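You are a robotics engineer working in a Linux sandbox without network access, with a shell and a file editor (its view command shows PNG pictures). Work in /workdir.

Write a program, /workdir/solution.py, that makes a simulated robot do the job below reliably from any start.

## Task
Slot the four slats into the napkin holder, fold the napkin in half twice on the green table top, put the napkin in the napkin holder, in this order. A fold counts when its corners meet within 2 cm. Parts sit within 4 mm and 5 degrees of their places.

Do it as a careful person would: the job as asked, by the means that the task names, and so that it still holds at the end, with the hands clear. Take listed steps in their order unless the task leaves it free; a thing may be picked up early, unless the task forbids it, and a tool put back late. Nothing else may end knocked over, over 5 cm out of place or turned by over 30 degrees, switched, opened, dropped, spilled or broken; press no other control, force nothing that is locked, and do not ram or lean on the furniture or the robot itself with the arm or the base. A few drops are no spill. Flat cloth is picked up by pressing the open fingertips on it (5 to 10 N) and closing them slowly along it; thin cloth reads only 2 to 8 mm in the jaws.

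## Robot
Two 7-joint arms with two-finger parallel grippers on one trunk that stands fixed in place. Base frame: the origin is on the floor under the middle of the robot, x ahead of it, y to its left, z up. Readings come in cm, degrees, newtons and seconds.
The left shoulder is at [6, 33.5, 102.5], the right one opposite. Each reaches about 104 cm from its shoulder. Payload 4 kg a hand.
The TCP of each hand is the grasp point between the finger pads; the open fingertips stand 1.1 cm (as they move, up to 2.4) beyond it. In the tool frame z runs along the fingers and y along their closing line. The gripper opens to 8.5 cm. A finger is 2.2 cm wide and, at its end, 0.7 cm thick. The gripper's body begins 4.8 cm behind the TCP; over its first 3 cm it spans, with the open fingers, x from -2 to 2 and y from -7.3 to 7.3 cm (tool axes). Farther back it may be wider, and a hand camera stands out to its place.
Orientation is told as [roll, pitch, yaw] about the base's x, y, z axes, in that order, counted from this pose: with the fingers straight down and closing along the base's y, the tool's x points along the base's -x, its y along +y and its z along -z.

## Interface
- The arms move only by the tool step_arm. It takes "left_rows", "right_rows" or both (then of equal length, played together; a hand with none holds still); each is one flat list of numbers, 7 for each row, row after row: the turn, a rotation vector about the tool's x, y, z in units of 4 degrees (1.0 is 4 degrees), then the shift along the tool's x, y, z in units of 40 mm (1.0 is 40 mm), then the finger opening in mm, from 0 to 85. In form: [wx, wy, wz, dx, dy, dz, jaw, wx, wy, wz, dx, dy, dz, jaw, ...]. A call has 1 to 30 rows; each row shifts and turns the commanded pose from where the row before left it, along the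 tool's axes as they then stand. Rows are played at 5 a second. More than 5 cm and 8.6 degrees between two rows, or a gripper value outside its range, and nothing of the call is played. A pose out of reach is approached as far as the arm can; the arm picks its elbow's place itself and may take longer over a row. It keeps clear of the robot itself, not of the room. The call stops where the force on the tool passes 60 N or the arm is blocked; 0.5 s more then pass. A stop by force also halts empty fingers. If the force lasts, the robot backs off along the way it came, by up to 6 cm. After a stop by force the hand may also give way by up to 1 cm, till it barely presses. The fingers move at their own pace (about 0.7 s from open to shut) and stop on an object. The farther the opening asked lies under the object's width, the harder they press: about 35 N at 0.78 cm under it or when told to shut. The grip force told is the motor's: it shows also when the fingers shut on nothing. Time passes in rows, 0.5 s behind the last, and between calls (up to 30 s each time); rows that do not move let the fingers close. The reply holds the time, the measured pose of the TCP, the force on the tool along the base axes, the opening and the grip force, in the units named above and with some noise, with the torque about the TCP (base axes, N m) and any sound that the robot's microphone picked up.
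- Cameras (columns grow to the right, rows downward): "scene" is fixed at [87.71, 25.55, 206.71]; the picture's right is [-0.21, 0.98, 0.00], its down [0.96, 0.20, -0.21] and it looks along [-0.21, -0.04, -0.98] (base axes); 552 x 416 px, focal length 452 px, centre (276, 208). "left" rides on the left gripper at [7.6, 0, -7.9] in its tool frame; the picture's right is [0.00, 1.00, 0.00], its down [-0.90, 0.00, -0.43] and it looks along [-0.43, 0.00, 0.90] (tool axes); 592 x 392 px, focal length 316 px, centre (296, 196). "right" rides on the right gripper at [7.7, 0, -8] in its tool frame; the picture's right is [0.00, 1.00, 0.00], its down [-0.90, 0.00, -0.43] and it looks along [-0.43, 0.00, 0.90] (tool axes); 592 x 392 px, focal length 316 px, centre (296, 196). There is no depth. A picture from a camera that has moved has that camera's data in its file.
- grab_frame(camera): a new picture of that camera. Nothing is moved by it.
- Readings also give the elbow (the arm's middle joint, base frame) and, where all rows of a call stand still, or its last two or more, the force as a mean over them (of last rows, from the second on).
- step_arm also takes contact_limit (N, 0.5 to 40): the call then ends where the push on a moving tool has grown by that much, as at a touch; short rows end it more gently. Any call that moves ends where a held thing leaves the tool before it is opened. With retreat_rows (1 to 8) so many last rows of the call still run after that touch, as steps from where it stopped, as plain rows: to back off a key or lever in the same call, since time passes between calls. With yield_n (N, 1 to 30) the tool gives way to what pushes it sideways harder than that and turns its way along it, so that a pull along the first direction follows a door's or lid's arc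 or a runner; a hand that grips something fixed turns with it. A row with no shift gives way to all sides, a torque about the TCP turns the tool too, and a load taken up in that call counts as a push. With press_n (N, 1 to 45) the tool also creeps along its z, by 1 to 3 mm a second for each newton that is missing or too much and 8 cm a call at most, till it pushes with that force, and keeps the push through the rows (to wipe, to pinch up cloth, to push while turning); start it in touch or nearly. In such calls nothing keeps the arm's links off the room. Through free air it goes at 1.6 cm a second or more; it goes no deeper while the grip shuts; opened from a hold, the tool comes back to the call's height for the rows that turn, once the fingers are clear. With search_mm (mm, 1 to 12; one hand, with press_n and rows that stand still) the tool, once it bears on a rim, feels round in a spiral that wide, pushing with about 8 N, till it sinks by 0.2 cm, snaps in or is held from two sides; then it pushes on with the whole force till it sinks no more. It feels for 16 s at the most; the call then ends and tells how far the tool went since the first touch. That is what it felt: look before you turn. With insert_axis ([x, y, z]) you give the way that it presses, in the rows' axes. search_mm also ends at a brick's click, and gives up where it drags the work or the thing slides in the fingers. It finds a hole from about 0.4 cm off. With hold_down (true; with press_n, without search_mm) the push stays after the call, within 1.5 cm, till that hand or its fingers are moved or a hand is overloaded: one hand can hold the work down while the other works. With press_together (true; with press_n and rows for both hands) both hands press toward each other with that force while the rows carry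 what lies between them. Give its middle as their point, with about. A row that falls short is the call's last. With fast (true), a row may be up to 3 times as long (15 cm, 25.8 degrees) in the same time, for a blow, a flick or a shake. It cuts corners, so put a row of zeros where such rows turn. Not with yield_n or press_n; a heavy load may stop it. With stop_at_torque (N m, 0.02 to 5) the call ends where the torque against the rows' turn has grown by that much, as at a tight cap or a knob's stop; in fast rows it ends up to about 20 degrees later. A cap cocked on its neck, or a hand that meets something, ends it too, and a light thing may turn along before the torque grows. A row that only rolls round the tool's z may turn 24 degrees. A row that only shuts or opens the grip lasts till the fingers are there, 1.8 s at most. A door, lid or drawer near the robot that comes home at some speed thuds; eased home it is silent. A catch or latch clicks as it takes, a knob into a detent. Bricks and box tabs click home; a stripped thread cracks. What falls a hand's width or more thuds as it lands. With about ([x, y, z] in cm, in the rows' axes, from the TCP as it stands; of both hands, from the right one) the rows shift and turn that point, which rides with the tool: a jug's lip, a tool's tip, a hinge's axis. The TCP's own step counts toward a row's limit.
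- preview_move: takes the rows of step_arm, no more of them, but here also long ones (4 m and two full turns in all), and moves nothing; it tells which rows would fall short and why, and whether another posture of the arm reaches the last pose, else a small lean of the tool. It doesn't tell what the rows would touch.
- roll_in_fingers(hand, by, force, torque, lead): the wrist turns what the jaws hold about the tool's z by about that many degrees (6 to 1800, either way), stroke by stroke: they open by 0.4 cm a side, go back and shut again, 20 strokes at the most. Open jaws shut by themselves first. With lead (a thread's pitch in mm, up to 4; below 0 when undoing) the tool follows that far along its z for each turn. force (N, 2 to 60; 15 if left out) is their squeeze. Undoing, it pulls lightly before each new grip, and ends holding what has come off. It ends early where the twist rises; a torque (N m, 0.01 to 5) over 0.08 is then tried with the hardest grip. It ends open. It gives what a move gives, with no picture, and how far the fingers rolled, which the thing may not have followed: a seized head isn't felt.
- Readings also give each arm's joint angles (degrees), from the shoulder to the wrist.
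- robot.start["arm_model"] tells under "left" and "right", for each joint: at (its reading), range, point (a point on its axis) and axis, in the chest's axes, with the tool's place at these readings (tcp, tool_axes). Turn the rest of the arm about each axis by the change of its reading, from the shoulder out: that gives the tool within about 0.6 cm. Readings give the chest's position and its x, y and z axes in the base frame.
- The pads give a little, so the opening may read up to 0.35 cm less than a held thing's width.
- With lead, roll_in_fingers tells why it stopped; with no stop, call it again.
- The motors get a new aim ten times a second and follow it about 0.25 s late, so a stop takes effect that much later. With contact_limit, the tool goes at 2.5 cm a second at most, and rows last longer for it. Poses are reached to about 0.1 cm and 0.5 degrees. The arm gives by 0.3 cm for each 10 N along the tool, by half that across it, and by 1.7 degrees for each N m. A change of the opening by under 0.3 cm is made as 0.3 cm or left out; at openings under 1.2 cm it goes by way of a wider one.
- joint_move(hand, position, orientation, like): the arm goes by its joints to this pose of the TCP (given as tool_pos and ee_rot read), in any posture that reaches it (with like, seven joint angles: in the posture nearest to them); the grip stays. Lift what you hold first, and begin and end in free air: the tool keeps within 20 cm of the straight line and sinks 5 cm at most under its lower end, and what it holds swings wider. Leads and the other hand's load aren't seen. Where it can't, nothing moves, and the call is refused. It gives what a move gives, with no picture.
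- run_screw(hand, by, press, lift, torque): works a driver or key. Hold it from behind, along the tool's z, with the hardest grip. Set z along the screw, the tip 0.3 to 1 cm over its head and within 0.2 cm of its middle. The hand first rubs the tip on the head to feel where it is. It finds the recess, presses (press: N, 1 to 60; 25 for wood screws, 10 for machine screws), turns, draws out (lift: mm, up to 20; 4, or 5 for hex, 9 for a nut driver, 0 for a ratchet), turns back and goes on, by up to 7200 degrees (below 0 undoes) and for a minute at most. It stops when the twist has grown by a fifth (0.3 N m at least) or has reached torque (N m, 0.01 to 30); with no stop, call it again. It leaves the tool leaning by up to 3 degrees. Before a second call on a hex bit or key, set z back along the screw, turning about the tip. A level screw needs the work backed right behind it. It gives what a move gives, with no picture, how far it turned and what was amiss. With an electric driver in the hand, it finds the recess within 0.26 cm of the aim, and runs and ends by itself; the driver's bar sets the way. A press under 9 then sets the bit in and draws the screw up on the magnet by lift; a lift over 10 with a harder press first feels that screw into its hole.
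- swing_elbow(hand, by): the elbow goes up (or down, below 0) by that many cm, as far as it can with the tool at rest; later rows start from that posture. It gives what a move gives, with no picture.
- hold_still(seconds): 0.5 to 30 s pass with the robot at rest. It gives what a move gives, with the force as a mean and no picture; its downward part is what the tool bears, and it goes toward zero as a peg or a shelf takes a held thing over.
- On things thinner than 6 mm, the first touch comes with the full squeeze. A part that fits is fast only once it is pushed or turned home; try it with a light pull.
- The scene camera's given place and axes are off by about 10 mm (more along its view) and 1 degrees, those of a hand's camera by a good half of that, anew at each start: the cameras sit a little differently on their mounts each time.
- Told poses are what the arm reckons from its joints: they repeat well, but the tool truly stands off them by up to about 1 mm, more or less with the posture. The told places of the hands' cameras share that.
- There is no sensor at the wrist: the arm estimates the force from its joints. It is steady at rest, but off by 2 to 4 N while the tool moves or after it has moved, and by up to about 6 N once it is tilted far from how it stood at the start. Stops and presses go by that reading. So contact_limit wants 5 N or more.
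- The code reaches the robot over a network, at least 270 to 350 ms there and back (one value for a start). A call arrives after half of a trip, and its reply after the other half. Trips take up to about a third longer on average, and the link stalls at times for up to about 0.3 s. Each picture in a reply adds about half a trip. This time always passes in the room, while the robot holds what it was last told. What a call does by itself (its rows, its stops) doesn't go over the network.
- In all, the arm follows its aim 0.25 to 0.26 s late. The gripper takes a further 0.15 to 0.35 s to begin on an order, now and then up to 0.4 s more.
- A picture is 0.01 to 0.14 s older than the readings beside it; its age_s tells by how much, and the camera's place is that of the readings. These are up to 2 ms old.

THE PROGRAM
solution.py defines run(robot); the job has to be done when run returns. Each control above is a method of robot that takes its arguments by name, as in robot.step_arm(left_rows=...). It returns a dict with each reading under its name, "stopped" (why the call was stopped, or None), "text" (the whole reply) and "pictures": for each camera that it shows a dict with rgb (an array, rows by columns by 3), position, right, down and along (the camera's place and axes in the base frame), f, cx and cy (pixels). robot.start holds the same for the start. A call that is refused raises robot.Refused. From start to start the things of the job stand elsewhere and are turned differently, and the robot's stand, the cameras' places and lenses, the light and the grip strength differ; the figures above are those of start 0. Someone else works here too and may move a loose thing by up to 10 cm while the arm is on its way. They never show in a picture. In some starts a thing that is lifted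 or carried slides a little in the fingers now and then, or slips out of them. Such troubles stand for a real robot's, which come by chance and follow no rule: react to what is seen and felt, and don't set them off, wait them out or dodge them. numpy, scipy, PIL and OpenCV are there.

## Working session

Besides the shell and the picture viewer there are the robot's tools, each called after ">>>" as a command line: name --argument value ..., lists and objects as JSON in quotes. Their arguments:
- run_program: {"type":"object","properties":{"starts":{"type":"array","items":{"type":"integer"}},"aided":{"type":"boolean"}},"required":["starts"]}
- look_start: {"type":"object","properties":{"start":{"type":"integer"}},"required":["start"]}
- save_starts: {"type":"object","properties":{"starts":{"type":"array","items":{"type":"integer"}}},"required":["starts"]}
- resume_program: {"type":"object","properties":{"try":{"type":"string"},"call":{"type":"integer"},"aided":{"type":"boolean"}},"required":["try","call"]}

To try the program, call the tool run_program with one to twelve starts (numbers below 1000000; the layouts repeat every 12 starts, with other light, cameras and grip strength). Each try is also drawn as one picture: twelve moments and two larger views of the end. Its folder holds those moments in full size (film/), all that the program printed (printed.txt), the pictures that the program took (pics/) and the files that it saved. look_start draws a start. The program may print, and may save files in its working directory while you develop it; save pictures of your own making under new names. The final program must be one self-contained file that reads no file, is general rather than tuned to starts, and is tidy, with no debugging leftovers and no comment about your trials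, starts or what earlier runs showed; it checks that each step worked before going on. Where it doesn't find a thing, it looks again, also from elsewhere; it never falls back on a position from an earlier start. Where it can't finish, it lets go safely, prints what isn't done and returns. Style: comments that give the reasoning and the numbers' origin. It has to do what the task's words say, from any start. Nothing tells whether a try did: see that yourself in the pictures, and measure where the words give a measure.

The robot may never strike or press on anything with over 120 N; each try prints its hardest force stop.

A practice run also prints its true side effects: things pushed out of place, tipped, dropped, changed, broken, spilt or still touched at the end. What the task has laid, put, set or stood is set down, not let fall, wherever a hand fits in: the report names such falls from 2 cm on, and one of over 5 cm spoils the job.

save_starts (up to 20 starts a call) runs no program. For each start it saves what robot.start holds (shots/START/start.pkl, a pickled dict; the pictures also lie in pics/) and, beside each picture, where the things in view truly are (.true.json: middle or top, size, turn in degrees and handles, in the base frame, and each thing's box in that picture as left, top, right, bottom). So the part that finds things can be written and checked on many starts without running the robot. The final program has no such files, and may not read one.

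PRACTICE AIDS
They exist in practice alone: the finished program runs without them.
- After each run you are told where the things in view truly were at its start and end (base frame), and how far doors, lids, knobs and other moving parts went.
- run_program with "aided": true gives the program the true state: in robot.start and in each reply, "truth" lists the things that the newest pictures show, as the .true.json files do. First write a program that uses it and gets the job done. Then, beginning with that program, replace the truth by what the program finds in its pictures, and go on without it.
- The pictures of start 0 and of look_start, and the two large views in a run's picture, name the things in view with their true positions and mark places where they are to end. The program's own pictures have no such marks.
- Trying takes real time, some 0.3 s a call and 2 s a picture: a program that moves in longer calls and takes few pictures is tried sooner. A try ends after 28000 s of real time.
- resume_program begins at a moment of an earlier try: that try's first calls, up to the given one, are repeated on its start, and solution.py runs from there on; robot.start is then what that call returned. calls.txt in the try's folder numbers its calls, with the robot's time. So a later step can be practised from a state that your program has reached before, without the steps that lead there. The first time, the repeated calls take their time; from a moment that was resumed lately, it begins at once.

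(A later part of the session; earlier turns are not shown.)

```bash
cd /workdir; cat src/e_napkin.py src/y_run.py
```

```text
# ---------------------------------------------------------------- napkin

def key(x=0.0, y=0.0, z=0.0, lean=0.0, turn=0.0, opening=0.0):
    """A state of the hands at the napkin, or a change of one: a place in the rim's frame, the fingers' lean away from
    the robot, a turn about the vertical, and the opening."""
    return np.array([x, y, z, lean, turn, opening], float)


INWARD = np.array([key(y=-SIDE[hand]) for hand in HANDS])  # each hand 1 cm towards the other


def path(keys, pitch):
    """A key for each row, from the first (left out) through the others, at `pitch` cm or 5 x `pitch` degrees."""
    counts = [math.ceil(np.linalg.norm((b - a) * key(1, 1, 1, 0.2, 0.2), axis=-1).max() / pitch)
              for a, b in zip(keys, keys[1:])]
    return [k for a, b, count in zip(keys, keys[1:], counts) for k in np.linspace(a, b, count + 1)[1:]]


def arc(start, end, bulge, count):
    """Keys on a parabola whose middle stands off the straight line by `bulge`."""
    return [start + (end - start) * t + bulge * 4 * t * (1 - t) for t in np.linspace(0, 1, count + 1)[1:]]


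class Hem:
    """How the two hands hold an edge of the napkin that overhangs the table's rim.

    A pinch from above leaves a pleat and a loose corner, and may miss the lower layers. At the rim one finger gets
    under the edge, and the pads take all layers flat by their faces, a known way from the corners.
    The fingers lean 33 degrees away from the robot, as far as the elbows allow there. A hand's lean to the side only
    turns its pads in their own plane: it keeps the left wrist bent and clear of the right hand's camera, and it gives
    the right hand more reach."""
    LEAN = 33
    BITE = key(0.3, 0, 0.5, LEAN)  # where the fingertips meet: the lower one just clears the rim on its way there

    def __init__(self, napkin, side_leans, insets):
        self.y = napkin.corners[:2, 1].mean()
        self.bite = self.BITE + key(y=self.y)
        self.across = dict(zip(HANDS, napkin.corners[:2, 1] - self.y))
        self.flaps = np.array([key(self.BITE[0] - x) for x in napkin.corners[:2, 0]])  # the cloth behind the fingertips
        self.flap = self.flaps[:, 0].mean()
        self.hanging = napkin.sides[0] - 0.8 - self.flap  # and before them; bulges and blur add 0.8 cm to an outline
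        self.side_leans, self.insets = dict(zip(HANDS, side_leans)), dict(zip(HANDS, insets))

    def fingertips(self, hand, state):
        """The place and axes of this hand's fingertips when the key is that of the middle between both hands."""
        frame = turn_z(state[4]) @ turn_by([0, -state[3], 0])
        slant = abs(math.sin(math.radians(self.side_leans[hand])))
        # The pads, 1.1 cm to either side, keep off the very corner, which droops most and would be doubled over.
        across = self.across[hand] - SIDE[hand] * (self.insets[hand] + self.flap * slant)
        return (state[:3] + frame @ [0, across, 1.1 * slant],
                frame @ turn_by([self.side_leans[hand], 0, 0]) @ join_axes(90))

    def way_in(self):
        """Keys of the lower fingertips: down before the overhang, under it, and up to the bite as the jaws shut."""
        *before, under = (key(x, 0, z, opening=8) for x, z in ((-5, 3), (-4, -2.8), (-1.2, -2.8)))
        return [self.bite + k for k in [*before, *np.linspace(under, key(), 13)]]

    def ready(self):
        """Above the way in, the hands 4 cm further apart each, to spare their cameras while they turn into place."""
        return self.bite + key(-7.5, 0, 7.5, opening=8) - 4 * INWARD


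class Folding:
    """Folds the napkin twice and lays it in the holder, each step starting from what is seen.
    Places are in the rim's frame: x into the table, y to the left, z up from the table top."""

    def __init__(self, bench):
        self.bench, self.arms = bench, bench.arms
        # The table's outline in the scene picture takes in about 1 cm of its side; the first survey corrects the rest.
        self.rim = Rim(bench.table.world([1 - bench.table.boxes[0, 1, 0], 0, 0]), bench.table.axes)
        self.napkin = None  # its outline at the last survey
        self.obstacles = None  # the y of all else that stands on the table
        self.hem = None  # while the hands are at an edge
        self.side = None  # of the open napkin's outline
        self.folds = 0
        self.open_end = 0.0  # after the second fold, the direction of the side opposite its crease

    def run(self):
        for _ in range(7):
            try:
                spot = self.search()
                for _ in range(12):
                    if apart(self.rim.world(spot), self.bench.holder.place) > 12:
                        spot = self.next_step(self.survey(spot))
                    elif self.lies_inside():
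                        return
                raise GiveUp("the napkin does not do as it should")
            except Mishap as mishap:
                reason = mishap
                self.let_go()
        raise GiveUp(reason)

    def next_step(self, napkin):
        """Does what the outline calls for, and returns where that leaves the napkin."""
        if not self.folds:
            self.side = napkin.sides.max()
        halved = napkin.sides < 0.75 * self.side
        self.folds, self.obstacles = int(halved.sum()), self.find_obstacles()
        # The edge to be taken next has to face the robot: a short end of the strip, the open end of the packet.
        turn = -90 - napkin.turn if halved[0] else -napkin.turn
        if self.folds == 2:
            self.open_end = napkin.turn + 90 * round((self.open_end - napkin.turn) / 90)
            turn = wrap(225 - self.open_end) - 45
        if abs(turn) > 20 or napkin.corners[:, 0].min() < -0.8:
            return self.arrange(turn)
        # Layers that miss each other widen the outline; a corner that is turned over or a heap hollows it.
        due = np.where(halved, self.side / 2 + 0.4, self.side)
        if np.abs(napkin.sides - due).max() > 2.5 or napkin.fullness < 0.78:
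            raise Mishap("the napkin does not lie flat and square")
        return (self.fold, self.fold_over, self.put_away)[self.folds]()

    # -- finding

    def search(self):
        """Roughly where the napkin is."""
        for view in self.bench.sweep():
            points = cloth_points(view, self.rim)
            if points is not None:
                return rectangle(points)[0]
        raise Mishap("the napkin is not to be seen")

    def survey(self, spot):
        """Measures the napkin from 48 cm, which takes it in whole. The camera stays 7 cm inside the rim, where the arm
        reaches that high, and aims 7 cm to the right, so that the fingers cover none of the cloth."""
        for _ in range(3):
            slant = self.rim.axes[:2, 0] * math.degrees(math.atan2(spot[0] - 7, 46))
            view = self.bench.look_at("left", self.rim.world(spot - [0, 7, 0]), 48, slant, 90)
            if self.rim.support is None or self.rim.support[0] < 0.5:
                self.rim = fit(self.rim, [view], [2, 0, 0, 0, 0, 2], (20, 10, 5, 3, 2))
            points = cloth_points(view, self.rim)
            if points is None:
                break
            self.napkin = Outline(points)
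            if apart(self.napkin.middle, spot) < 6:
                return self.napkin
            spot = self.napkin.middle
        raise Mishap("the napkin is not where it was")

    def check_unmoved(self):
        """Bare table shows within the outline if the napkin was moved while the hands were on their way."""
        napkin, scene = self.napkin, self.bench.look("scene")
        inner = napkin.corners + 2.2 * np.array([unit(napkin.turn + a) for a in (-45, 45, 135, -135)])
        ring = np.linspace(inner, np.roll(inner, 1, axis=0), 25).reshape(-1, 3)
        if scene.shows(grow(scene.green, -1), self.rim.world(ring)).mean() > 0.08:
            raise Mishap("the napkin has been moved")

    def find_obstacles(self):
        taken = self.rim.local(self.bench.taken_places())
        return taken[taken[:, 0] < 45, 1]  # the napkin never lies further back once it is worked on

    def lane(self, room, wish):
        """The y with that much free table to either side, or as much as there is, nearest the wish (base frame)."""
        return max(self.napkin.middle[1] + np.arange(-14, 14.1, 0.25),
                   key=lambda y: min(np.abs(self.obstacles - y).min(), room) - 0.01 * abs(self.rim.place[1] + y - wish))

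    def find_corners(self, hover, expected, outward):
        """With the held edge hovering short of the corners on the table, each hand's camera sees its own one. Returns
        for each hand the key that would put its held corner over that one, which should be near the key `expected`."""
        errors = {}
        for up in (0, 2.5):
            if up:
                self.carry([hover + key(z=up)], step=1.3)
            for hand in HANDS:
                place = expected[:3] + [0, self.hem.across[hand], 0]
                corner = cloth_corner(self.bench.look(hand), self.rim, place, np.array([outward, SIDE[hand]]))
                if corner is not None:
                    errors[hand] = key(*corner - place)
            if len(errors) == 2:
                break
        if not errors:
            raise Mishap("the napkin's lower corners are not to be seen")
        return expected + [errors.get(hand, errors.get(OTHER[hand])) for hand in HANDS]

    # -- moving

    def tips(self, hand, point, axes, opening):
        """The pose that has the fingertips at this point. Near the end of its reach the hand leans outward about
        them, which brings the wrist back."""
        tip, axes = self.rim.world(point), self.rim.axes @ axes
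        tilt = np.cross(unit(azimuth_of(tip - self.arms.shoulder[hand])), UP)
        for extra in range(40):
            leaning = turn_by(tilt * extra) @ axes
            place = tip - leaning[:, 2] * tip_reach(opening)
            if self.arms.posture(hand, place, leaning)[0] < 72:
                break
        return place, leaning, opening

    def slide(self, hand, *keys):
        """Presses the open fingertips on the cloth and takes it along through the keys. The pads grip it better than
        the table does, and 8.5 cm apart they turn it too. 6 N is enough, and leaves no dent."""
        bench, arms = self.bench, self.arms

        def poses(states, up):
            return [self.tips(hand, state[:3] + UP * up, join_axes(state[4]), 8.5) for state in states]

        bench.rest(OTHER[hand])
        bench.go({hand: poses([keys[0] + key(z=z) for z in (8, 3)], 0)})
        bench.go({hand: poses(keys[:1], 0.5)}, 1.0)
        self.check_unmoved()
        arms.grip([hand], *[8.5] * 6, press_n=6)
        depth = arms.pose(hand)[0][2] - poses(keys[:1], 0)[0][0][2]
        arms.move(hand, *poses([*path(keys, 0.8), keys[-1]], depth), press_n=6)
        bench.go({hand: poses([keys[-1] + key(z=z) for z in (1.5, 4, 9)], 0)})

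    def pose(self, hand, state, still=0):
        """With `still`, the key tells the place of the far (1) or near (-1) fingertip instead of the middle of both."""
        point, axes = self.hem.fingertips(hand, state)
        return self.tips(hand, point - still * axes[:, 1] * state[5] / 2, axes, state[5])

    def carry(self, keys, still=0, step=4.0):
        """Takes both hands through the keys, each one key for both or a pair."""
        self.bench.go({hand: [self.pose(hand, np.broadcast_to(pair, (2, 6))[i], still) for pair in keys]
                       for i, hand in enumerate(HANDS)}, step)
        if not np.any(keys[-1][..., 5]) and not self.holds_hem():
            raise Mishap("the napkin is not in the fingers")

    def holds_hem(self):
        """Even one layer keeps the shut jaws 0.2 cm apart."""
        return all(self.arms.jaw[hand] == 0 and self.arms.width(hand) > 0.08 for hand in HANDS)

    def release(self, state, still, steps):
        """Opens to 1.6 cm, waits for the fingers, and draws them off in steps of (opening, ahead, up)."""
        ahead, steps = unit(np.mean(state[..., 4])), [(1.6, 0, 0)] * 4 + steps
        self.carry([state + key(*ahead * x + UP * z, opening=opening) for opening, x, z in steps], still)
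        self.hem = None

    # -- the steps

    def arrange(self, turn):
        """Turns the napkin about its middle, just far enough inside the rim for its corners to swing past. It ends
        where both arms reach it well: the strip, which the right hand has to follow furthest, more to the right."""
        napkin = self.napkin
        radius = np.hypot(*napkin.sides) / 2
        heading = napkin.turn + 90 * (turn < 45)
        start = key(*napkin.middle, turn=heading)
        # The cloth twists a little under the fingers and stays 2.5 % behind.
        turned = key(radius + 0.5, self.lane(radius + 1.5, 26), 0, turn=heading + 1.025 * turn)
        keys = [start, turned]
        if self.folds == 1:
            keys.append(turned + key(y=self.lane(napkin.sides.min() / 2 + 2, 20.5) - turned[1]))
        self.slide("left", *keys)
        self.open_end += turn
        return keys[-1][:3]

    def to_rim(self, lane, overhang):
        """Draws the napkin by its near edge, so that it is pulled and stays flat, till that edge overhangs the rim."""
        for _ in range(3):
            left, right = self.napkin.corners[:2]
            edge, turn = (left + right) / 2, azimuth_of(left - right) - 90
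            # More than 2 cm aside would wrinkle it.
            goal = np.array([-overhang, edge[1] + np.clip(lane - edge[1], -2, 2), 0])
            self.slide("left", key(*edge + unit(turn) * 5, turn=turn), key(*goal + [5, 0, 0]))
            napkin = self.survey(self.napkin.middle + goal - edge)
            napkin.corners[:2, 0] -= 0.3  # the overhang droops by 20 degrees and looks that much shorter than it is
            misses = napkin.corners[:2, 0] + overhang
            if abs(misses.mean()) < 0.65 and np.ptp(misses) < 1.3:
                return
        raise Mishap("the napkin does not come to the table's edge")

    def scoop(self, side_leans, insets):
        hem = self.hem = Hem(self.napkin, side_leans, insets)
        self.carry([hem.ready()], -1)
        self.check_unmoved()
        self.carry(hem.way_in()[:3], -1, 2.5)
        self.carry(hem.way_in()[3:] + [hem.bite] * 3, -1)
        return hem

    def fold(self):
        """The first fold. The open napkin is longer than the right arm reaches, so it is lifted till it hangs free,
        which also smooths it, and is laid out from near the rim: half of it away from the robot, and the rest back."""
        lane = self.lane(20, 20)
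        self.to_rim(lane, 1.9)
        hem = self.scoop((-15, 0), (1.7, 1.7))
        landing, half = 7.5, (hem.hanging + hem.flap) / 2  # the hands need 7.5 cm of table to draw back over
        # The cloth hangs 1 cm before the fingertips, and they go on by 2.5 cm till it lands.
        hung = key(landing - 3.5, lane, hem.hanging + 2, hem.LEAN)
        # It is laid 1.5 cm past its middle, so that the way back rolls the crease into place instead of dragging it.
        laid = key(landing + half + 1.8, lane, hem.hanging - half - 1.5, hem.LEAN)
        hover = key(landing + hem.flap + 4, lane, 4.5, hem.LEAN)
        self.carry(path([hem.bite, key(3, hem.y, 18, hem.LEAN), hung], 2.0))
        self.arms.settle(1.0)  # till it has stopped swinging
        self.carry(path([hung, laid], 1.3))
        self.carry(arc(laid, hover, key(-0.7, 0, 0.7), 10))
        # The pads hold the flap slanting and the cloth stretched: laid flat and let go, its corners come 0.6 cm nearer,
        # 0.2 cm to the left and 0.2 cm further out.
        corners = self.find_corners(hover, key(landing, lane), -1)
        goal = corners + hem.flaps + key(0.6, -0.2, 0.8, hem.LEAN) + 0.2 * INWARD
        self.carry(path([hover, goal + key(z=1.2), goal], 0.9))
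        # The lower finger stays put while the upper one opens, and is then drawn out from under the flap.
        self.release(goal, -1, [(2.6, -1, 0), (3.6, -2, 0.1), (4.6, -3, 0.2), (5, -4, 0.3), (5, -6, 1.3), (5, -5, 9)])
        return np.array([landing + half / 2, lane, 0])

    def fold_over(self):
        """The second fold. The strip's two layers would part if it hung free, so its far half stays on the table. The
        near end is lifted till it has drawn the far end within reach, and is then turned over onto it."""
        self.to_rim(self.lane(self.napkin.sides[1] / 2 + 2, 20.5), 2.2)
        hem = self.scoop((-25, 10), (1.7, 1.7))
        far = 16.5  # half the strip's length: the crease comes to lie at the rim
        # Up at the rim, then on a quarter circle round the crease. The fingers come upright, as the cloth then runs
        # straight out of them.
        rising = [hem.bite, key(-1, hem.y, 3, hem.LEAN), key(-1.5, hem.y, hem.hanging - far + 4.5, 20)]
        over = [key(far - back, hem.y, up, lean)
                for back, up, lean in ((17, 14, 12), (14.5, 13, 6), (12, 11.7, 3), (9, 9.7, 0), (6.3, 7, 0))]
        self.carry(path(rising + over, 1.2))
        # The fingertips stop short by the flap, which falls forward when they open, and 0.9 cm up, on four layers.
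        goal = self.find_corners(over[-1], key(far, hem.y), 1) - hem.flaps + key(-0.2, 0.4, 0.9)
        self.carry(path([over[-1], goal + key(-1.1, 0, 2.7), goal], 0.8))
        self.open_end = 0.0
        # The near finger stays put behind the flap, so that no layer can fall back, while the far one makes way.
        self.release(goal, -1, [(2.6, 0, 0), (3.6, 0, 0.1), (4.4, 0, 0.2), (4.4, 0, 0.2), (4.4, 0.5, 0.6),
                                (4.4, 1, 1.1), (4.4, 1, 2.2), (4.4, -2, 7.2)])
        return np.array([far / 2, hem.y, 0])

    def put_away(self):
        """The packet is taken by its open end, where the pads hold all four layers, so that nothing can swing open.
        Its crease is set down near the holder's far side, and it is laid down towards the robot."""
        bench = self.bench
        Slatting(bench).run()  # measures the holder afresh, and sees that all slats are still seated
        self.to_rim(self.napkin.middle[1], 2.6)
        # The left pad keeps 3 cm from the first fold's crease, which is stiff enough to prop the jaws open.
        hem = self.scoop((-20, 7), (3.0, 1.7))
        middle, half = self.rim.local(bench.holder.place), (hem.hanging + hem.flap) / 2

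        def way_down(turn):
            """The packet passes 2.5 cm over the slats, and at 10 degrees of lean the hands fit between them. They draw
            back about 1.5 cm further than the cloth is long: slack would gather in the lowest layer and push it out."""
            return [key(*middle + unit(turn) * x + UP * z, 10, turn) for x, z in (
                (half, hem.hanging + 6.5), (half + 0.6, hem.hanging + 0.5), (hem.flap - half - 0.2, 1.4))]

        def ease(turn):
            """How well the arms reach that way, and how upright the fingers stay."""
            poses = [(hand, *self.pose(hand, state)) for hand in HANDS for state in way_down(turn)]
            return min(min(self.arms.margin(*pose), 0.5) - pose[2][2, 2] for pose in poses)

        # The far side is one of the two that lie ahead.
        side = (azimuth_of(bench.holder.axes[:, 0]) - azimuth_of(self.rim.axes[:, 0])) % 90
        turn = max((turn for turn in (side, side - 90) if abs(turn) < 58), key=ease)
        lifted, (over, landed, down) = key(6, hem.y, hem.hanging + 7.5, hem.LEAN), way_down(turn)
        self.carry(path([hem.bite, lifted, over], 1.8))
        self.arms.settle(1.0)
        if not any(still_there(bench.holder, view, grow(view.cloth | view.dark, 2)) for view in map(bench.look, HANDS)):
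            raise Mishap("the holder is no longer where it was")
        self.carry(path([over, landed], 1.2) + arc(landed, down, key(*(UP - unit(turn)) * 0.8), 18))
        self.release(down, 0, [(2.6, 0.4, 0.3), (3.6, 0.3, 0.7), (3.6, 0.3, 1), (3.6, 0.2, 1.4), (4.2, 0.1, 2.2),
                               (5, -0.1, 3.3), (6, -0.3, 4.5), (6, -1, 8.5), (6, -2, 14)])
        return middle

    def lies_inside(self):
        """Whether the packet lies between the slats. If it rides on one, it is slid towards the middle."""
        bench = self.bench
        points = cloth_points(bench.inspect_holder(), self.rim, 1.5)
        if points is None:
            raise Mishap("the napkin is not in the holder")
        self.napkin = Outline(points)
        if self.napkin.sides.max() > 0.75 * self.side:
            raise GiveUp("the napkin has come unfolded")
        if np.abs(bench.holder.local(self.rim.world(points))[:, :2]).max() < Holder.SLOT_LINE:
            return True
        middles = self.napkin.middle, self.rim.local(bench.holder.place)
        self.slide(bench.nearer_hand(bench.holder.place), *(key(x, y, 1.5) for x, y, _ in middles))
        return False

    def let_go(self):
        """After a mishap. Cloth that both hands still hold is lifted till it hangs free and laid out flat again, with
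        the held edge back at the rim; there the hands go out the way they came in."""
        bench, hem = self.bench, self.hem
        try:
            if hem and self.holds_hem():
                hung = key(hem.hanging, hem.y, hem.hanging + 2, hem.LEAN)
                bench.rise(HANDS, 8)
                self.carry([hung], step=1.8)
                self.arms.settle(1.0)
                self.carry(path([hung, hem.bite], 1.3))
            if hem and all(self.rim.local(self.arms.pose(hand)[0])[0] < 1.5 for hand in HANDS):
                shut = not any(self.arms.jaw.values())
                self.carry((hem.way_in()[::-1] if shut else []) + [hem.ready()], -1, 2.5)
        except Mishap:
            pass
        self.hem = None
        bench.let_go()


# ---------------------------------------------------------------- the job

def run(robot):
    bench, folding = Bench(robot), None
    try:
        bench.calibrate()
        Slatting(bench).run()
        folding = Folding(bench)
        folding.run()
    except (GiveUp, Mishap) as reason:
        print(f"Not done ({reason}): {4 - len(bench.seated)} of the 4 slats, {2 - (folding.folds if folding else 0)} "
              "of the 2 folds, and putting the napkin in the holder.")
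    try:
        bench.let_go()
        bench.rest(*HANDS)
    except Mishap as reason:
        print(f"Not done ({reason}): drawing the hands back.")
```

```bash
cd /workdir; cat src/d_slats.py
```

```text
# ---------------------------------------------------------------- slats

class Grip:
    """The tool's pose in the frame of a slat."""

    def __init__(self, place, axes):
        self.place, self.axes = np.array(place, float), axes

    @classmethod
    def by_faces(cls, tilt, higher=0.0, along=None):
        """From the top edge, the fingers leaning along the slat. They go as deep as the links behind the pads, which
        flare 3.2 cm from the tips, allow between slats. The usual place along the slat leaves its far end 0.7 cm inside
        the picture, whose border is 6.4 degrees ahead of the fingers; near 32 degrees that is the slat's middle."""
        c, s = math.cos(math.radians(tilt)), math.sin(math.radians(tilt))
        height = 2.42 * c + 1.1 * s - (3.2 * c - 0.25 * s) + higher
        axes = join_axes(0, tilt)
        camera = axes @ CAMERA_PLACE
        sight = camera[0] + (camera[2] + height) * math.tan(math.radians(tilt + 5))
        return cls([max(-4.0, 9.65 + 0.7 - sight) if along is None else along, 0.0, 2.0 + height], axes)

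    @classmethod
    def by_edges(cls, tilt, along):
        """For a slat that lies on its face, with the fingertips 0.2 cm above the underside so as not to catch what it
        lies on."""
        axes = turn_by([-90, 0, 0]) @ join_axes(0, tilt)
        lowest = axes @ [-1.1 * (tilt > 0), 0, tip_reach(4.0)]
        return cls(np.array([along, -0.45 + 0.2, 0.0]) - lowest * [0.5, 1, 0], axes)

    @classmethod
    def between(cls, tool, slat):
        return cls(slat.local(tool[0]), slat.axes.T @ tool[1])

    def tool(self, slat, *opening):
        return (slat.world(self.place), slat.axes @ self.axes, *opening)

    def slat(self, tool):
        axes = tool[1] @ self.axes.T
        return Slat(tool[0] - axes @ self.place, axes)


class Hold(NamedTuple):
    """A way to take a slat. The slat's axes are named as the grip needs them."""
    hand: str
    grip: Grip
    slat: Slat
    opening: float = 2.0  # to come in with
    others: tuple = ()  # the things round it

    @property
    def by_edges(self):
        return self.opening > 4

    @property
    def thickness(self):
        return 4.0 if self.by_edges else 0.9

    @property
    def back(self):
        """The direction that the hand comes from."""
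        return self.slat.axes[:, 1 if self.by_edges else 2]


def clearance(points, things):
    return min(thing.distance(points).min() for thing in things)


def raised(slat, by, direction=UP):
    return Slat(slat.place + direction * by, slat.axes)


class Slatting:
    """Brings the slats into the holder, one at a time, each time starting from what is seen."""
    TILTS = sorted(range(8, 54, 2), key=lambda tilt: abs(tilt - 31))
    # The height of a carried slat over the table. If it slides till it hangs by the pads' corners, one end sinks by
    # 4.5 cm; it then still clears the seated slats.
    CARRY = 10.0

    def __init__(self, bench):
        self.bench, self.arms = bench, bench.arms
        self.grips = {}  # how each hand last took a slat
        self.misses = []  # places of the tool for grips that came to nothing, since a slat was last moved
        self.mishaps = 0

    def run(self):
        bench, hand, reason = self.bench, None, "the slats do not stay in the holder"
        for _ in range(30):
            try:
                view = bench.inspect_holder(hand)
                if bench.seated and not self.within_reach(bench.holder, 0.8):
                    hand = self.fetch_holder()
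                elif len(bench.seated) < 4:
                    hand = self.next_slat(view)
                else:
                    return
            except Mishap as mishap:
                hand, reason, self.mishaps = None, mishap, self.mishaps + 1
                self.let_go()
                if self.mishaps > 15:
                    break
        raise GiveUp(reason)

    # -- finding

    def loose_spots(self, views):
        """Places with red that is not a seated slat, those nearest the holder first, as they may be in the way;
        those on the rim last, where dark wood can look red. Seen edge-on from afar, a slat shows 4 square cm of it."""
        bench = self.bench
        cells, seated = bench.table_cells(2.0, 1.0), [bench.holder.slot(k) for k in bench.seated]
        red = np.any([view.shows(view.without_specks(view.red, bench.level) & ~grow(view.cover(seated), 3), cells)
                      for view in views], axis=0)
        spots = [rectangle(cells[patch & red])[0] for patch in patches(grow(red, 5), 1) if (patch & red).sum() > 15]
        return sorted(spots, key=lambda spot: (bench.inside_rim(spot) < 2, apart(spot, bench.holder.place)))

    def racks(self, views):
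        """What is wooden on the table besides the holder, as plain blocks. They are 0.5 cm lower than the rack's teeth,
        so that a slat lying on those stays in the fingers' reach."""
        bench = self.bench
        cells = bench.table_cells(0.4, -2.0)
        wood = np.any([view.shows(view.without_specks(view.wood, bench.level), cells) for view in views], axis=0)
        wood &= np.all([view.shows(view.wood | view.red | view.dark, cells) for view in views], axis=0)
        wood &= bench.holder.distance(cells) > 4
        blocks = [rectangle(cells[patch & wood]) for patch in patches(grow(wood, 6), 1) if (patch & wood).sum() > 100]
        return [Thing(middle, turn_z(turn), [([0, 0, 0], [*sides / 2 + 0.3, 0.9])]) for middle, sides, turn in blocks]

    def next_slat(self, holder_view):
        bench = self.bench
        overviews = itertools.chain([[holder_view, bench.look("scene")]], ([view] for view in bench.sweep()))
        for attempt, overview in enumerate(overviews):
            for spot in self.loose_spots(overview):
                hand = bench.nearer_hand(spot)
                # From above and from either side; from other sides if what was seen before may have misled.
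                ahead = azimuth_of(spot - self.arms.shoulder[hand]) + (0, 25, -25)[(attempt + self.mishaps) % 3]
                slants = [unit(ahead + turn)[:2] * lean for turn, lean in ((65, 38), (-65, 38), (0, 0))]
                views = [bench.look_at(hand, spot, 31, slant) for slant in slants]
                slats = find_slats(views, spot, bench.level, [bench.holder.slot(k) for k in bench.seated])
                if slats:
                    return self.handle(slats, [bench.holder] + self.racks(views))
        raise Mishap("a slat is missing")

    # -- planning

    def reaches(self, hand, grip, slat, back=UP, spare=0.8):
        return all(self.arms.margin(hand, *grip.tool(raised(slat, by, back))) > spare for by in (0, 6.5))

    def room(self, hold):
        """How near the open hand comes to the slat or to anything round it on its way in; none if it would touch the
        table, or if the slat could not then be lifted."""
        place, axes = hold.grip.tool(hold.slat)
        points = place + gripper_points(hold.opening) @ axes.T
        if points[:, 2].min() < self.bench.level + 0.12 or any(
                clearance(hold.slat.world(Slat.body) + UP * by, hold.others) < -0.35 for by in (1, 2)):
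            return 0.0
        way_in = np.vstack([points + hold.back * by for by in (0, 1.5, 3, 5)])
        return min(clearance(way_in, hold.others), (hold.opening - hold.thickness) / 2)

    def feasible(self, holds):
        """Those in reach and with room, but none near where the same slat has twice been missed."""
        def misses(hold):
            offsets = [np.abs(hold.slat.local(place) - hold.grip.place) for place in self.misses]
            return sum((offset < [4.5, 1.5, 1.5]).all() for offset in offsets)

        return [hold for hold in holds if hold.back[2] > 0.7 and self.reaches(*hold[:3], hold.back)
                and misses(hold) < 2 and self.room(hold) > 0.12]

    def roomiest(self, holds):
        """The first that has the 0.5 cm to spare by which a slat in a heap may be misjudged, else the best."""
        return max(self.feasible(holds), key=lambda hold: min(self.room(hold), 0.5), default=None)

    @staticmethod
    def face_holds(jobs, grips):
        return [Hold(hand, grip, slat.flipped(way, 1), 2.0, others)
                for (slat, others), grip, hand, way in itertools.product(jobs, grips, HANDS, (1, -1))]

    @staticmethod
    def edge_holds(jobs, places):
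        choices = itertools.product(jobs, (0, 10, 20, 30, 40), (5.6, 4.7), places, (1, -1), HANDS)
        return [Hold(hand, Grip.by_edges(tilt, along), s.flipped(way, way * np.sign(s.axes[2, 1])), opening, others)
                for (s, others), tilt, opening, along, way, hand in choices if abs(s.axes[2, 1]) > 0.5]

    def seats(self, hand, grip, slot, spare=0.8):
        """Whether the hand reaches the slot, also with the slat pitched as it goes in."""
        return (self.reaches(hand, grip, slot, UP, spare)
                and self.reaches(hand, grip, raised(slot.moved([0, 0, 0, 0, -7, 0]), 3), 0 * UP, spare))

    def slots_for(self, hand, grip):
        """The empty sides, each with its direction, in which this hand can seat a slat held that way."""
        bench = self.bench
        return [(k, way) for k in range(4) for way in (1, -1)
                if k not in bench.seated and self.seats(hand, grip, bench.holder.slot(k).flipped(way, 1))]

    def within_reach(self, holder, spare):
        """Whether each empty side can be filled, and the hands need not lean onto the slats to lay the napkin in,
        which they would from 86 cm on."""
        ways = list(itertools.product(HANDS, map(Grip.by_faces, self.TILTS[::3]), (1, -1)))
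        return max(apart(holder.place, shoulder) for shoulder in self.arms.shoulder.values()) < 87 - spare and all(
            any(self.seats(hand, grip, holder.slot(k).flipped(way, 1), spare) for hand, grip, way in ways)
            for k in range(4) if k not in self.bench.seated)

    def free_places(self):
        """Upright poses that leave room for the hand, far enough inside the rim for a slat to topple. Bare table comes
        first, as a slat may wrinkle the napkin, and then nearness to the holder. None runs along the napkin's edge."""
        bench = self.bench
        taken, middles = bench.taken_places()[::3], bench.table_cells(2.0, -6.0, 2.5).reshape(-1, 3)
        slats = [Slat(middle, turn_z(turn)) for middle in middles for turn in range(10, 180, 20)
                 if max(apart(middle, shoulder) for shoulder in self.arms.shoulder.values()) < 95]
        slats = [slat for slat in slats if bench.inside_rim(slat.world(CUBE * Slat.boxes[0, 1])).min() > 5
                 and slat.distance(taken).min() > 5.5]
        slats.sort(key=lambda slat: ((slat.distance(bench.cloth) < 1).any(), apart(slat.place, bench.holder.place)))
        return [slat.flipped(way, 1) for slat in slats for way in (1, -1)]

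    def relay_places(self):
        """The free places from which a hand can take a slat on to an empty side, with some reach to spare."""
        takers = [(hand, grip) for grip in map(Grip.by_faces, self.TILTS[::3]) for hand in HANDS
                  if self.slots_for(hand, grip)]
        return [place for place in self.free_places() if any(
            self.reaches(hand, grip, place.flipped(way, 1), UP, 1.6) for hand, grip in takers for way in (1, -1))]

    def handle(self, slats, obstacles):
        """Takes one of the slats a step on: into a side, to where the other hand reaches it, back on its edge, or out
        of a heap. Returns the hand that is left over the holder, if any."""
        bench = self.bench
        slats = [s.flipped(1, 1 if s.axes[2, 2] > 0 else -1) for s in slats]
        # Whatever lies on top goes first; of a row, the one that is nearest the robot.
        slats.sort(key=lambda s: (-round(s.place[2] - bench.level - 2.6), s.place[0]))
        jobs = [(s, obstacles + [o for o in slats if o is not s]) for s in slats]
        grips = [Grip.by_faces(tilt) for tilt in self.TILTS]
        holds = self.feasible(self.face_holds(jobs, grips))
        beyond_reach = [slat for slat in slats if self.in_rack(slat) and not any(
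            self.reaches(*hold[:3]) for hold in self.face_holds([(slat, ())], grips))]
        for hold in holds:
            # If the last slat in the rack is out of reach, the first one draws the rack nearer while it still can.
            if beyond_reach and self.in_rack(hold.slat):
                inward = unit(azimuth_of(self.arms.shoulder[hold.hand] - hold.slat.place))
                return self.drag(hold, [raised(hold.slat, 2.2, inward)])
            sides = self.slots_for(hold.hand, hold.grip)
            if sides:
                self.seat(hold.hand, self.take(hold), *sides[0])
                return hold.hand
        places = self.relay_places()
        for hold, place in itertools.product(holds, places):
            if self.reaches(hold.hand, hold.grip, place):
                return self.stand(hold.hand, self.take(hold), place)
        # Held near the end that the fingers lean towards, a slat leaves its middle to the other hand.
        hold = self.roomiest(self.edge_holds(jobs, (5.5, 8.2)))
        if hold:
            return self.turn_up(hold, places)
        # Any other grip serves to lay it where the usual ones work: by the near end of a flat slat that is far off, or
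        # by the free end or the top 0.9 cm of one that another leans on.
        grips = [Grip.by_faces(tilt, higher, along)
                 for higher, tilt, along in itertools.product((1.0, 2.3), (0, 15, 30), (0, 4, -4, 8.2, -8.2))]
        hold = self.roomiest(self.edge_holds(jobs, (0, -5.5, -8.2)) + self.face_holds(jobs, grips))
        if hold:
            self.take(hold)
            return self.set_down(hold.hand, self.free_places() if hold.by_edges else places + self.free_places())
        for slat, others in jobs:
            if not self.in_rack(slat):
                return self.shift(slat, others)
        self.misses.clear()
        raise Mishap("a slat in the rack cannot be taken")

    def in_rack(self, slat):
        """The rack's floor is 0.5 cm high."""
        return slat.axes[2, 2] > 0.98 and 0.25 < slat.place[2] - 2.0 - self.bench.level < 0.8

    # -- doing

    def close_on(self, hold, freedom):
        """Comes over the slat, measures it once more from there, and grips it. Returns the grip as it came out."""
        bench, arms = self.bench, self.arms
        hand, grip, slat, opening, others = hold
        self.misses.append(grip.tool(slat)[0])
        bench.go({hand: [grip.tool(raised(slat, 6.5, hold.back), 6.5)]})
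        view = bench.look(hand)
        hidden = view.cover(thing for thing in others if isinstance(thing, Slat))
        slat = fit(slat, [view], freedom, (10, 6, 4, 3, 2), hidden={view: hidden})
        if slat.support[0] < 0.3 or filled_share(slat, [view]) < 0.78:
            raise Mishap("the slat is no longer where it was")
        bench.go({hand: [grip.tool(raised(slat, by, hold.back), opening) for by in (6.0, 4.0, 3.7, 3.7)]})
        if not arms.move(hand, grip.tool(slat, opening), step=0.8, contact_limit=9):
            raise Mishap("the fingers met something")
        arms.grip([hand], hold.thickness + 0.4, 0, 0)
        if not -0.45 < arms.width(hand) - hold.thickness < 0.3:
            arms.grip([hand], *[arms.width(hand) + 1.2] * 2)
            raise Mishap("the slat is not alone in the fingers, or not at all")
        self.misses.clear()
        # The pads centre the slat and turn it square to themselves; along them it stays as it lay.
        found = Grip.between(arms.pose(hand), slat)
        closing = np.abs(grip.axes[:, 1]).round()
        turn = Rotation.from_matrix(found.axes @ grip.axes.T).as_rotvec(degrees=True)
        self.grips[hand] = Grip(found.place * (1 - closing), turn_by(turn * closing) @ grip.axes)
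        return self.grips[hand]

    def take(self, hold):
        bench, hand = self.bench, hold.hand
        bench.rest(OTHER[hand])
        if self.arms.pose(hand)[0][2] < bench.level + 13:
            bench.rise([hand], 6)
        grip = self.close_on(hold, [0.4, 0.2, 0.15, 1, 1, 1])
        bench.rise([hand], max(3.5, bench.level + self.CARRY - hold.slat.lowest()))
        self.check_held(hand)
        return grip

    def check_held(self, hand):
        if self.arms.width(hand) < 0.45:
            raise Mishap("the slat slipped out")

    def carry(self, hand, grip, goal):
        """Over everything on the table, and bowed away from its near edge, beyond which a slat could not be saved."""
        bench, arms = self.bench, self.arms
        start, end, way = arms.pose(hand), grip.tool(goal), []
        length, turn = apart(start[0], end[0]), np.abs(arms.angles(hand, *start) - arms.angles(hand, *end)).sum()
        for share in np.linspace(0, 1, int(max(length / 3.6, turn / 7)) + 3)[1:]:
            place, axes = arms.between(hand, start, end, share)
            bow = min(1.0, 4 * share, 4 - 4 * share) * max(0.0, 14 - bench.inside_rim(place))
            place = place + bench.table.axes[:, 0] * bow * min(1.0, length / 30)
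            place = place + UP * max(0.0, bench.level + self.CARRY - grip.slat((place, axes)).lowest()) * (share < 1)
            inward = unit(azimuth_of(arms.shoulder[hand] - place))
            way.append((place + inward * max(0.0, arms.posture(hand, place, axes)[0] - 72.6), axes))
        whole = arms.follow({hand: way}, 4.6)
        self.check_held(hand)
        if not whole:
            raise Mishap("the slat could not be carried there")

    def seat(self, hand, grip, side, way):
        """The slots taper by 2 mm on each side, but lengthwise there is 1 mm of play and no lead-in. So the near end
        goes in first, 3 mm short of its post; it is slid up to the post, which puts the far end right, and the far end
        is then lowered."""
        bench, arms = self.bench, self.arms
        slot = bench.holder.slot(side).flipped(way, 1)
        self.carry(hand, grip, raised(slot, bench.level + self.CARRY - slot.lowest()))
        view = bench.look(hand)
        self.check_held(hand)
        expected = grip.slat(view.tool())
        held = fit(expected, [view], [0.4, 0.1, 0.3, 0, 1, 0.3], (14, 9, 5, 3, 2))
        # A slat that sinks or turns in the fingers stays on the line of sight. Only its thickness in the picture tells
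        # of that, to about 0.8 cm.
        slid = fit(held, [view], [2, 0.1, 2, 0, 15, 0.5], (5, 4, 3, 3, 2))
        runs_on = view.shows(view.red, held.world([10.0, 0, 2.0]))  # past its far end and out of the picture
        if (runs_on or held.support[0] < 0.25 or apart(held.place, expected.place) > 1
                or slid.lowest() < expected.lowest() - 1.3):
            self.grips[hand] = Grip.between(view.tool(), slid)
            raise Mishap("the slat has slid in the fingers")
        hidden = grow(view.cover([held]) | view.dark, 1)
        if not still_there(bench.holder, view, hidden):
            raise Mishap("the holder is no longer where it was")
        holder = fit(bench.holder, [view], [0.12, 0.12, 0, 0, 0, 0.15], (4, 3, 2), hidden={view: hidden})
        seen, slot = Grip.between(view.tool(), held), holder.slot(side).flipped(way, 1)

        def pose(short, height, pitch):
            """The near lower corner so far from the slot's end and above its floor."""
            axes = slot.axes @ turn_by([0, -pitch, 0])
            corner = slot.world([short - Holder.SLOT_END, 0, height - 2.0])
            return seen.tool(Slat(corner + axes @ [9.65, 0, 2.0], axes))

        bench.go({hand: [pose(0.4, 5.0, 7), pose(0.4, 4.0, 7)]}, 1.5)
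        # The end's face leans over the post by 1.1 cm x tan(pitch); 1 mm more makes sure of the touch.
        way_in = [pose(0.4, 2.1, 7)] * 2 + [pose(0.02 * pitch - 0.1, 2.1, pitch) for pitch in (7, 7, 5.5, 4, 2.5, 1, 0)]
        arms.move(hand, *way_in, pose(0.0, -0.5, 0), step=0.45, contact_limit=9)
        self.check_held(hand)
        if arms.pose(hand)[0][2] - pose(0, 0, 0)[0][2] > 1.0:
            raise Mishap("the slat does not go in")
        self.release(hand)

    def release(self, hand):
        self.arms.grip([hand], *(self.arms.width(hand) + more for more in (0.6, 1.5, 1.5)))
        self.bench.rise([hand], 4)
        self.bench.rise([hand], 6, 6.0)

    def stand(self, hand, grip, place):
        self.carry(hand, grip, raised(place, self.CARRY))
        self.arms.move(hand, grip.tool(raised(place, 2.2)), step=2.0)
        # A push levels a slat that has turned in the fingers.
        self.arms.move(hand, grip.tool(raised(place, -0.4)), step=0.45, contact_limit=8)
        self.release(hand)

    def fetch_holder(self):
        """Takes the holder by a seated slat and slides it within reach, by as little of the 5 cm and 30 degrees that
        count as out of place as will do."""
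        bench, holder = self.bench, self.bench.holder
        inward = [holder.axes.T @ unit(azimuth_of(shoulder - holder.place)) for shoulder in self.arms.shoulder.values()]
        changes = [np.r_[way * by, 0, 0, turn] for way in inward for by in range(14) for turn in range(-24, 25, 4)]
        for change in sorted(changes, key=lambda c: (np.linalg.norm(c[:3]) / 5) ** 4 + (c[5] / 30) ** 4):
            if not self.within_reach(holder.moved(change), 1.6):
                continue
            for tilt, hand, k, way in itertools.product(self.TILTS, HANDS, bench.seated, (1, -1)):
                grip = Grip.by_faces(tilt)
                slats = [holder.moved(change * share).slot(k).flipped(way, 1) for share in np.linspace(0, 1, 9)]
                if self.reaches(hand, grip, slats[0]) and self.reaches(hand, grip, slats[-1]):
                    self.drag(Hold(hand, grip, slats[0]), slats[1:])
                    bench.holder = holder.moved(change)
                    return hand
        raise GiveUp("the holder stands out of reach")

    def drag(self, hold, way):
        """Takes a slat through these poses, and with it what it stands in."""
        self.bench.rest(OTHER[hold.hand])
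        grip = self.close_on(hold, [0.1, 0.1, 0.05, 0, 0, 0.5])
        self.arms.move(hold.hand, *map(grip.tool, way), step=0.5, contact_limit=20)
        self.release(hold.hand)

    def turn_up(self, hold, places):
        """A slat that lies on its face is lifted by its edges and rolled by 45 degrees; the other hand, leaning 45
        degrees the other way, takes it by its faces."""
        bench, arms, hand, taker = self.bench, self.arms, hold.hand, OTHER[hold.hand]
        grips = sorted((Grip.by_faces(t) for t in self.TILTS if t > 22), key=lambda g: not self.slots_for(taker, g))
        # Both arms reach best midway between the shoulders; 12 cm up, the leaning hands clear a filled holder.
        best = (arms.shoulder["left"] + arms.shoulder["right"]) / 2 + [62, 12, 0]
        meetings = sorted(bench.table_cells(12.0, -15.0, 3.0).reshape(-1, 3), key=lambda p: apart(p, best))
        for second, meeting, turn in itertools.product(grips, meetings[:40], (0, 15, -15)):
            offered = Slat(meeting, turn_z(turn) @ turn_by([90 - 45 * SIDE[hand], 0, 0]))
            taken = offered.flipped(1, SIDE[hand])
            if (self.reaches(hand, hold.grip, offered, offered.axes[:, 1], 2.5)
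                    and self.reaches(taker, second, taken, 2 * taken.axes[:, 2], 2.5)):
                break
        else:
            raise GiveUp("there is no room to turn a slat upright")
        grip = self.take(hold)
        self.carry(hand, grip, offered)
        taken = grip.slat(arms.pose(hand)).flipped(1, SIDE[hand])
        bench.go({taker: [second.tool(raised(taken, 13, taken.axes[:, 2]), 6.5)]})
        self.check_held(hand)
        second = self.close_on(Hold(taker, second, taken, 2.6), [0.5, 0.5, 0.1, 1, 0.5, 5])
        place, axes = arms.pose(hand)
        arms.grip([hand], 4.8, 5.8, 5.8)
        bench.go({hand: [(place + offered.axes[:, 1] * by, axes) for by in (2.5, 6.5)]}, 2.0)
        bench.rest(hand)
        sides = self.slots_for(taker, second)
        if sides:
            self.seat(taker, second, *sides[0])
            return taker
        return self.set_down(taker, places)

    def shift(self, slat, others):
        """Where no grip fits or reaches, a fingertip pressed on the slat draws it towards where one does."""
        bench, arms = self.bench, self.arms
        hand = bench.nearer_hand(slat.place)

        def gain(shift):
            """A grip, room for a finger all round, and nearness to the arm; its middle stays 5 cm inside the rim."""
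            moved = raised(slat, 1, shift)
            return (2 * bool(self.feasible(self.edge_holds([(moved, others)], (8.2, -8.2))))
                    + min(2.0, clearance(moved.world(Slat.body), others))
                    - 0.2 * apart(moved.place, arms.shoulder[hand]) + min(0.0, bench.inside_rim(moved.place) - 5))

        shift = max((unit(azimuth) * by for by in (2, 4) for azimuth in range(0, 360, 30)), key=gain)
        top = slat.place + UP * min(Slat.boxes[0, 1] / np.maximum(np.abs(slat.axes[2]), 1e-6))
        outward = azimuth_of(top - arms.shoulder[hand])
        for tilt in range(0, 50, 5):
            axes = join_axes(outward, *unit(outward)[:2] * tilt)
            place = top - axes[:, 2] * tip_reach(0) + UP * 1.1 * abs(axes[2, 0])
            if min(arms.margin(hand, place + p, axes) for p in (shift, 8 * UP)) > 1:
                break
        bench.rest(OTHER[hand])
        bench.go({hand: [(place + 8 * UP, axes, 0), (place + 1.5 * UP, axes, 0)]})
        arms.move(hand, (place - 0.8 * UP, axes), step=0.45, contact_limit=6)
        arms.move(hand, (arms.pose(hand)[0] + shift, axes), step=0.5, press_n=5)
        self.misses.clear()
        bench.rise([hand], 10)

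    def let_go(self):
        """After a mishap: the hands come up, and a slat still held is set down on clear table."""
        bench, arms = self.bench, self.arms
        for hand in HANDS:
            height = arms.pose(hand)[0][2] - bench.level
            if height < 11:
                bench.rise([hand], 12 - height, 0 if arms.holds(hand) else max(arms.jaw[hand], 1.6))
        for hand in sorted(HANDS, key=arms.holds):
            for _ in range(3):
                try:
                    if arms.holds(hand):
                        self.set_down(hand, self.free_places())
                    bench.rest(hand)
                    break
                except Mishap:
                    bench.rise([hand], bench.level + 24 - arms.pose(hand)[0][2])
                    arms.reset_posture(hand)
            if arms.holds(hand):
                raise GiveUp("a slat cannot be set down")

    def set_down(self, hand, places):
        """Sets the slat down as it is held, on the first of the places that needs no wide turn. A flat one has to lie
        within 70 cm of a shoulder, where an upright hand can take it again."""
        grip = self.grips[hand]
        if self.arms.width(hand) > 3:
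            places = [Slat(p.place - 1.55 * UP, p.axes @ turn_by([90, 0, 0])) for p in places
                      if min(apart(p.place, shoulder) for shoulder in self.arms.shoulder.values()) < 70]
        now = grip.slat(self.arms.pose(hand)).axes[:, 0]
        for place in sorted(places, key=lambda p: p.axes[:, 0] @ now < 0.4):
            if self.reaches(hand, grip, place):
                return self.stand(hand, grip, place)
        raise Mishap("there is no room to set a slat down")
```

```bash
cd /workdir; ls runs/051_start160 runs/051_start160/pics | head -80; head -c 5000 runs/051_start160/printed.txt; cat dev/pk.py; cat /tmp/v.py; cat dev/lib.py; cat dev/cal_make.py
```

```text
runs/051_start160:
calls.txt
film
film.png
log.txt
pics
printed.txt
rec.pkl
solution.py

runs/051_start160/pics:
000_left.json
000_left.png
000_right.json
000_right.png
000_scene.json
000_scene.png
004_scene.json
004_scene.png
008_right.json
008_right.png
012_right.json
012_right.png
016_right.json
016_right.png
020_right.json
020_right.png
027_left.json
027_left.png
031_left.json
031_left.png
035_left.json
035_left.png
039_left.json
039_left.png
042_scene.json
042_scene.png
043_scene.json
043_scene.png
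047_right.json
047_right.png
051_right.json
051_right.png
055_right.json
055_right.png
059_right.json
059_right.png
066_left.json
066_left.png
070_left.json
070_left.png
074_left.json
074_left.png
077_left.json
077_left.png
080_scene.json
080_scene.png
081_scene.json
081_scene.png
085_right.json
085_right.png
088_right.json
088_right.png
092_right.json
092_right.png
095_right.json
095_right.png
102_left.json
102_left.png
105_left.json
105_left.png
109_left.json
109_left.png
112_left.json
112_left.png
115_scene.json
115_scene.png
116_scene.json
116_scene.png
119_right.json
Not done (the pictures of the holder do not agree): 4 of the 4 slats, 2 of the 2 folds, and putting the napkin in the holder.
"""pk.py run:call[:x0,y0,x1,y1] ... -> z.png (pictures by call number), -cN columns, -wN width"""
import sys,glob,re,cv2,numpy as np
cols,W=3,480; ims=[]
for a in sys.argv[1:]:
    if a.startswith('-c'): cols=int(a[2:]); continue
    if a.startswith('-w'): W=int(a[2:]); continue
    p=a.split(':'); d=glob.glob('/workdir/runs/'+p[0].replace('/','_start'))[0]
    fs=[f for f in sorted(glob.glob(d+'/pics/*.png'),key=lambda f:int(f.split('/')[-1].split('_')[0])) if not f.split('/')[-1].startswith('000')]
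    calls=[int(l.split()[0]) for l in open(d+'/log.txt') if re.search(r'^ *\d+ +[\d.]+ +pic ',l)]
    for c in p[1].split(','):
        im=cv2.imread(fs[calls.index(int(c))])
        if len(p)>2: x0,y0,x1,y1=map(int,p[2].split(',')); im=im[y0:y1,x0:x1]
        im=cv2.resize(im,(W,W*2//3),interpolation=cv2.INTER_CUBIC if im.shape[1]<W else cv2.INTER_AREA); cv2.putText(im,f'{p[0]}:{c}',(3,12),0,.4,(255,255,255)); ims.append(im)
while len(ims)%cols: ims.append(ims[0]*0)
cv2.imwrite('/workdir/z.png',np.clip(np.vstack([np.hstack(ims[i:i+cols]) for i in range(0,len(ims),cols)])*1.15,0,255).astype(np.uint8))
exec(open('/workdir/dev/lib.py').read())
ims=[]
for a in sys.argv[1:]:
    s,c=a.split(':'); st=pickle.load(open(f'/workdir/shots/{s}/start.pkl','rb')); v=View(Camera(1,1),st['pictures'][c])
    p=paint(v); p[v.cloth&~v.blue]=255
    ims+= [label(cv2.resize(x,(330,230),interpolation=cv2.INTER_AREA),a) for x in (v.rgb.astype(np.uint8),p)]
montage(ims,4)
import sys,time,json,glob,pickle; sys.path.insert(0,'/workdir/dev')
from sh import *
for f in sorted(glob.glob('/workdir/src/[a-y]_*.py')): exec(compile(open(f).read(),f,'exec'))
np.set_printoptions(precision=2,suppress=True,linewidth=200)
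def paint(v):
    im=np.zeros(v.rgb.shape,np.uint8)+128
    for m,c in ((v.green,(0,160,0)),(v.wood,(230,200,120)),(v.red,(255,0,0)),(v.blue,(0,0,255)),(v.dark,(0,0,0))): im[m]=c
    return im
def pic(path):
    p=json.load(open(path[:-4]+'.json')); p['rgb']=cv2.imread(path)[...,::-1].copy(); return p
def draw(im,v,th,c=(255,255,0)):
    for px in th.outline(v)[1]: im[int(round(px[1])),int(round(px[0]))]=c
def rec(d):
    f=open(f'/workdir/runs/{d}/rec.pkl','rb'); out=[]
    while True:
        try: out.append(pickle.load(f))
        except EOFError: return out
class Replay:
    """Feeds a run's recorded replies back in (whatever is asked), as long as the kinds of calls agree."""
    class Refused(Exception): pass
    class End(BaseException): pass
    def __init__(s,d,stop=10**9):
        s.d=d; s.R=rec(d); s.i=0; s.stop=stop; s.start=s.R[0][2]
        for p in s.start['pictures'].values(): p['rgb']=cv2.imdecode(p['rgb'],1)
        s.files=[f for f in sorted(glob.glob(f'/workdir/runs/{d}/pics/*.png'),key=lambda f:int(f.split('/')[-1].split('_')[0])) if not f.split('/')[-1].startswith('000')]
        s.picno={i:k for k,i in enumerate(i for i,r in enumerate(s.R) if r[0]=='grab_frame')}
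    def picture(s,i):
        (c,p),=s.R[i][2]['pictures'].items(); f=s.files[s.picno[i]]; assert c in f,(i,c,f)
        return c,dict(p,rgb=cv2.imread(f)[...,::-1].copy())
    def view(s,i,cams): c,p=s.picture(i); return View(cams[c],p)
    def __getattr__(s,name):
        def g(**k):
            s.i+=1
            if s.i>s.stop or s.i>=len(s.R) or s.R[s.i][0]!=name: raise s.End(s.i,name)
            r=dict(s.R[s.i][2])
            if name=='grab_frame': r['pictures']=dict([s.picture(s.i)])
            return r
        return g
def calibrated(d):
    r=Replay(d); b=Bench(r); b.calibrate(); return r,b
def logged(d,pat): return [(int(l.split()[0]),l) for l in open(f'/workdir/runs/{d}/log.txt') if re.search(pat,l)]
def last_views(r,b,i,n): return [r.view(j,b.cameras) for j in [j for j in r.picno if j<=i][-n:]]
"""calibration test on recorded runs (one per start number)"""
exec(open('/workdir/dev/lib.py').read())
seen=set(); _fit=fit; rec_={}
def fit(*a,**k):
    r=_fit(*a,**k)
    if len(a)>5: rec_['joint']=r
    if len(a)==4 and a[3]==(4,3,2): rec_.setdefault('s',[]).append(r.support[0])
    if len(a)==5: rec_['scene']=r.support[0]
    return r
_rm=rough_mount
def rough_mount(v):
    r=_rm(v); rec_.setdefault('r',[]).append(r[:3]); return r
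for g in sys.argv[1:]:
  for path in sorted(glob.glob('/workdir/runs/'+g),reverse=True):
    d=path.split('/')[-1]; s=d.split('start')[1]
    if s in seen: continue
    rec_.clear()
    try: r,b=calibrated(d)
    except BaseException as e: print(d,'X',repr(e)[:60],np.round(rec_.get('s',0),2)); continue
    seen.add(s); T=[t for t in r.start.get('truth',[]) if t['name']=='napkin holder' and 'centre' in t]
    print(d,'min %.2f sc %.2f fing %.2f %.2f'%(min(rec_['s']),rec_['scene'],rec_['joint'].support[8:12].mean(),rec_['joint'].support[12:].mean()),
      'R',b.cameras['right'].fix,np.abs(rec_['r'][0]-b.cameras['right'].fix[:3]).max().round(1),'L',b.cameras['left'].fix,np.abs(rec_['r'][1]-b.cameras['left'].fix[:3]).max().round(1),'S',b.cameras['scene'].fix,'z %.2f'%b.holder.place[2],flush=True)
```

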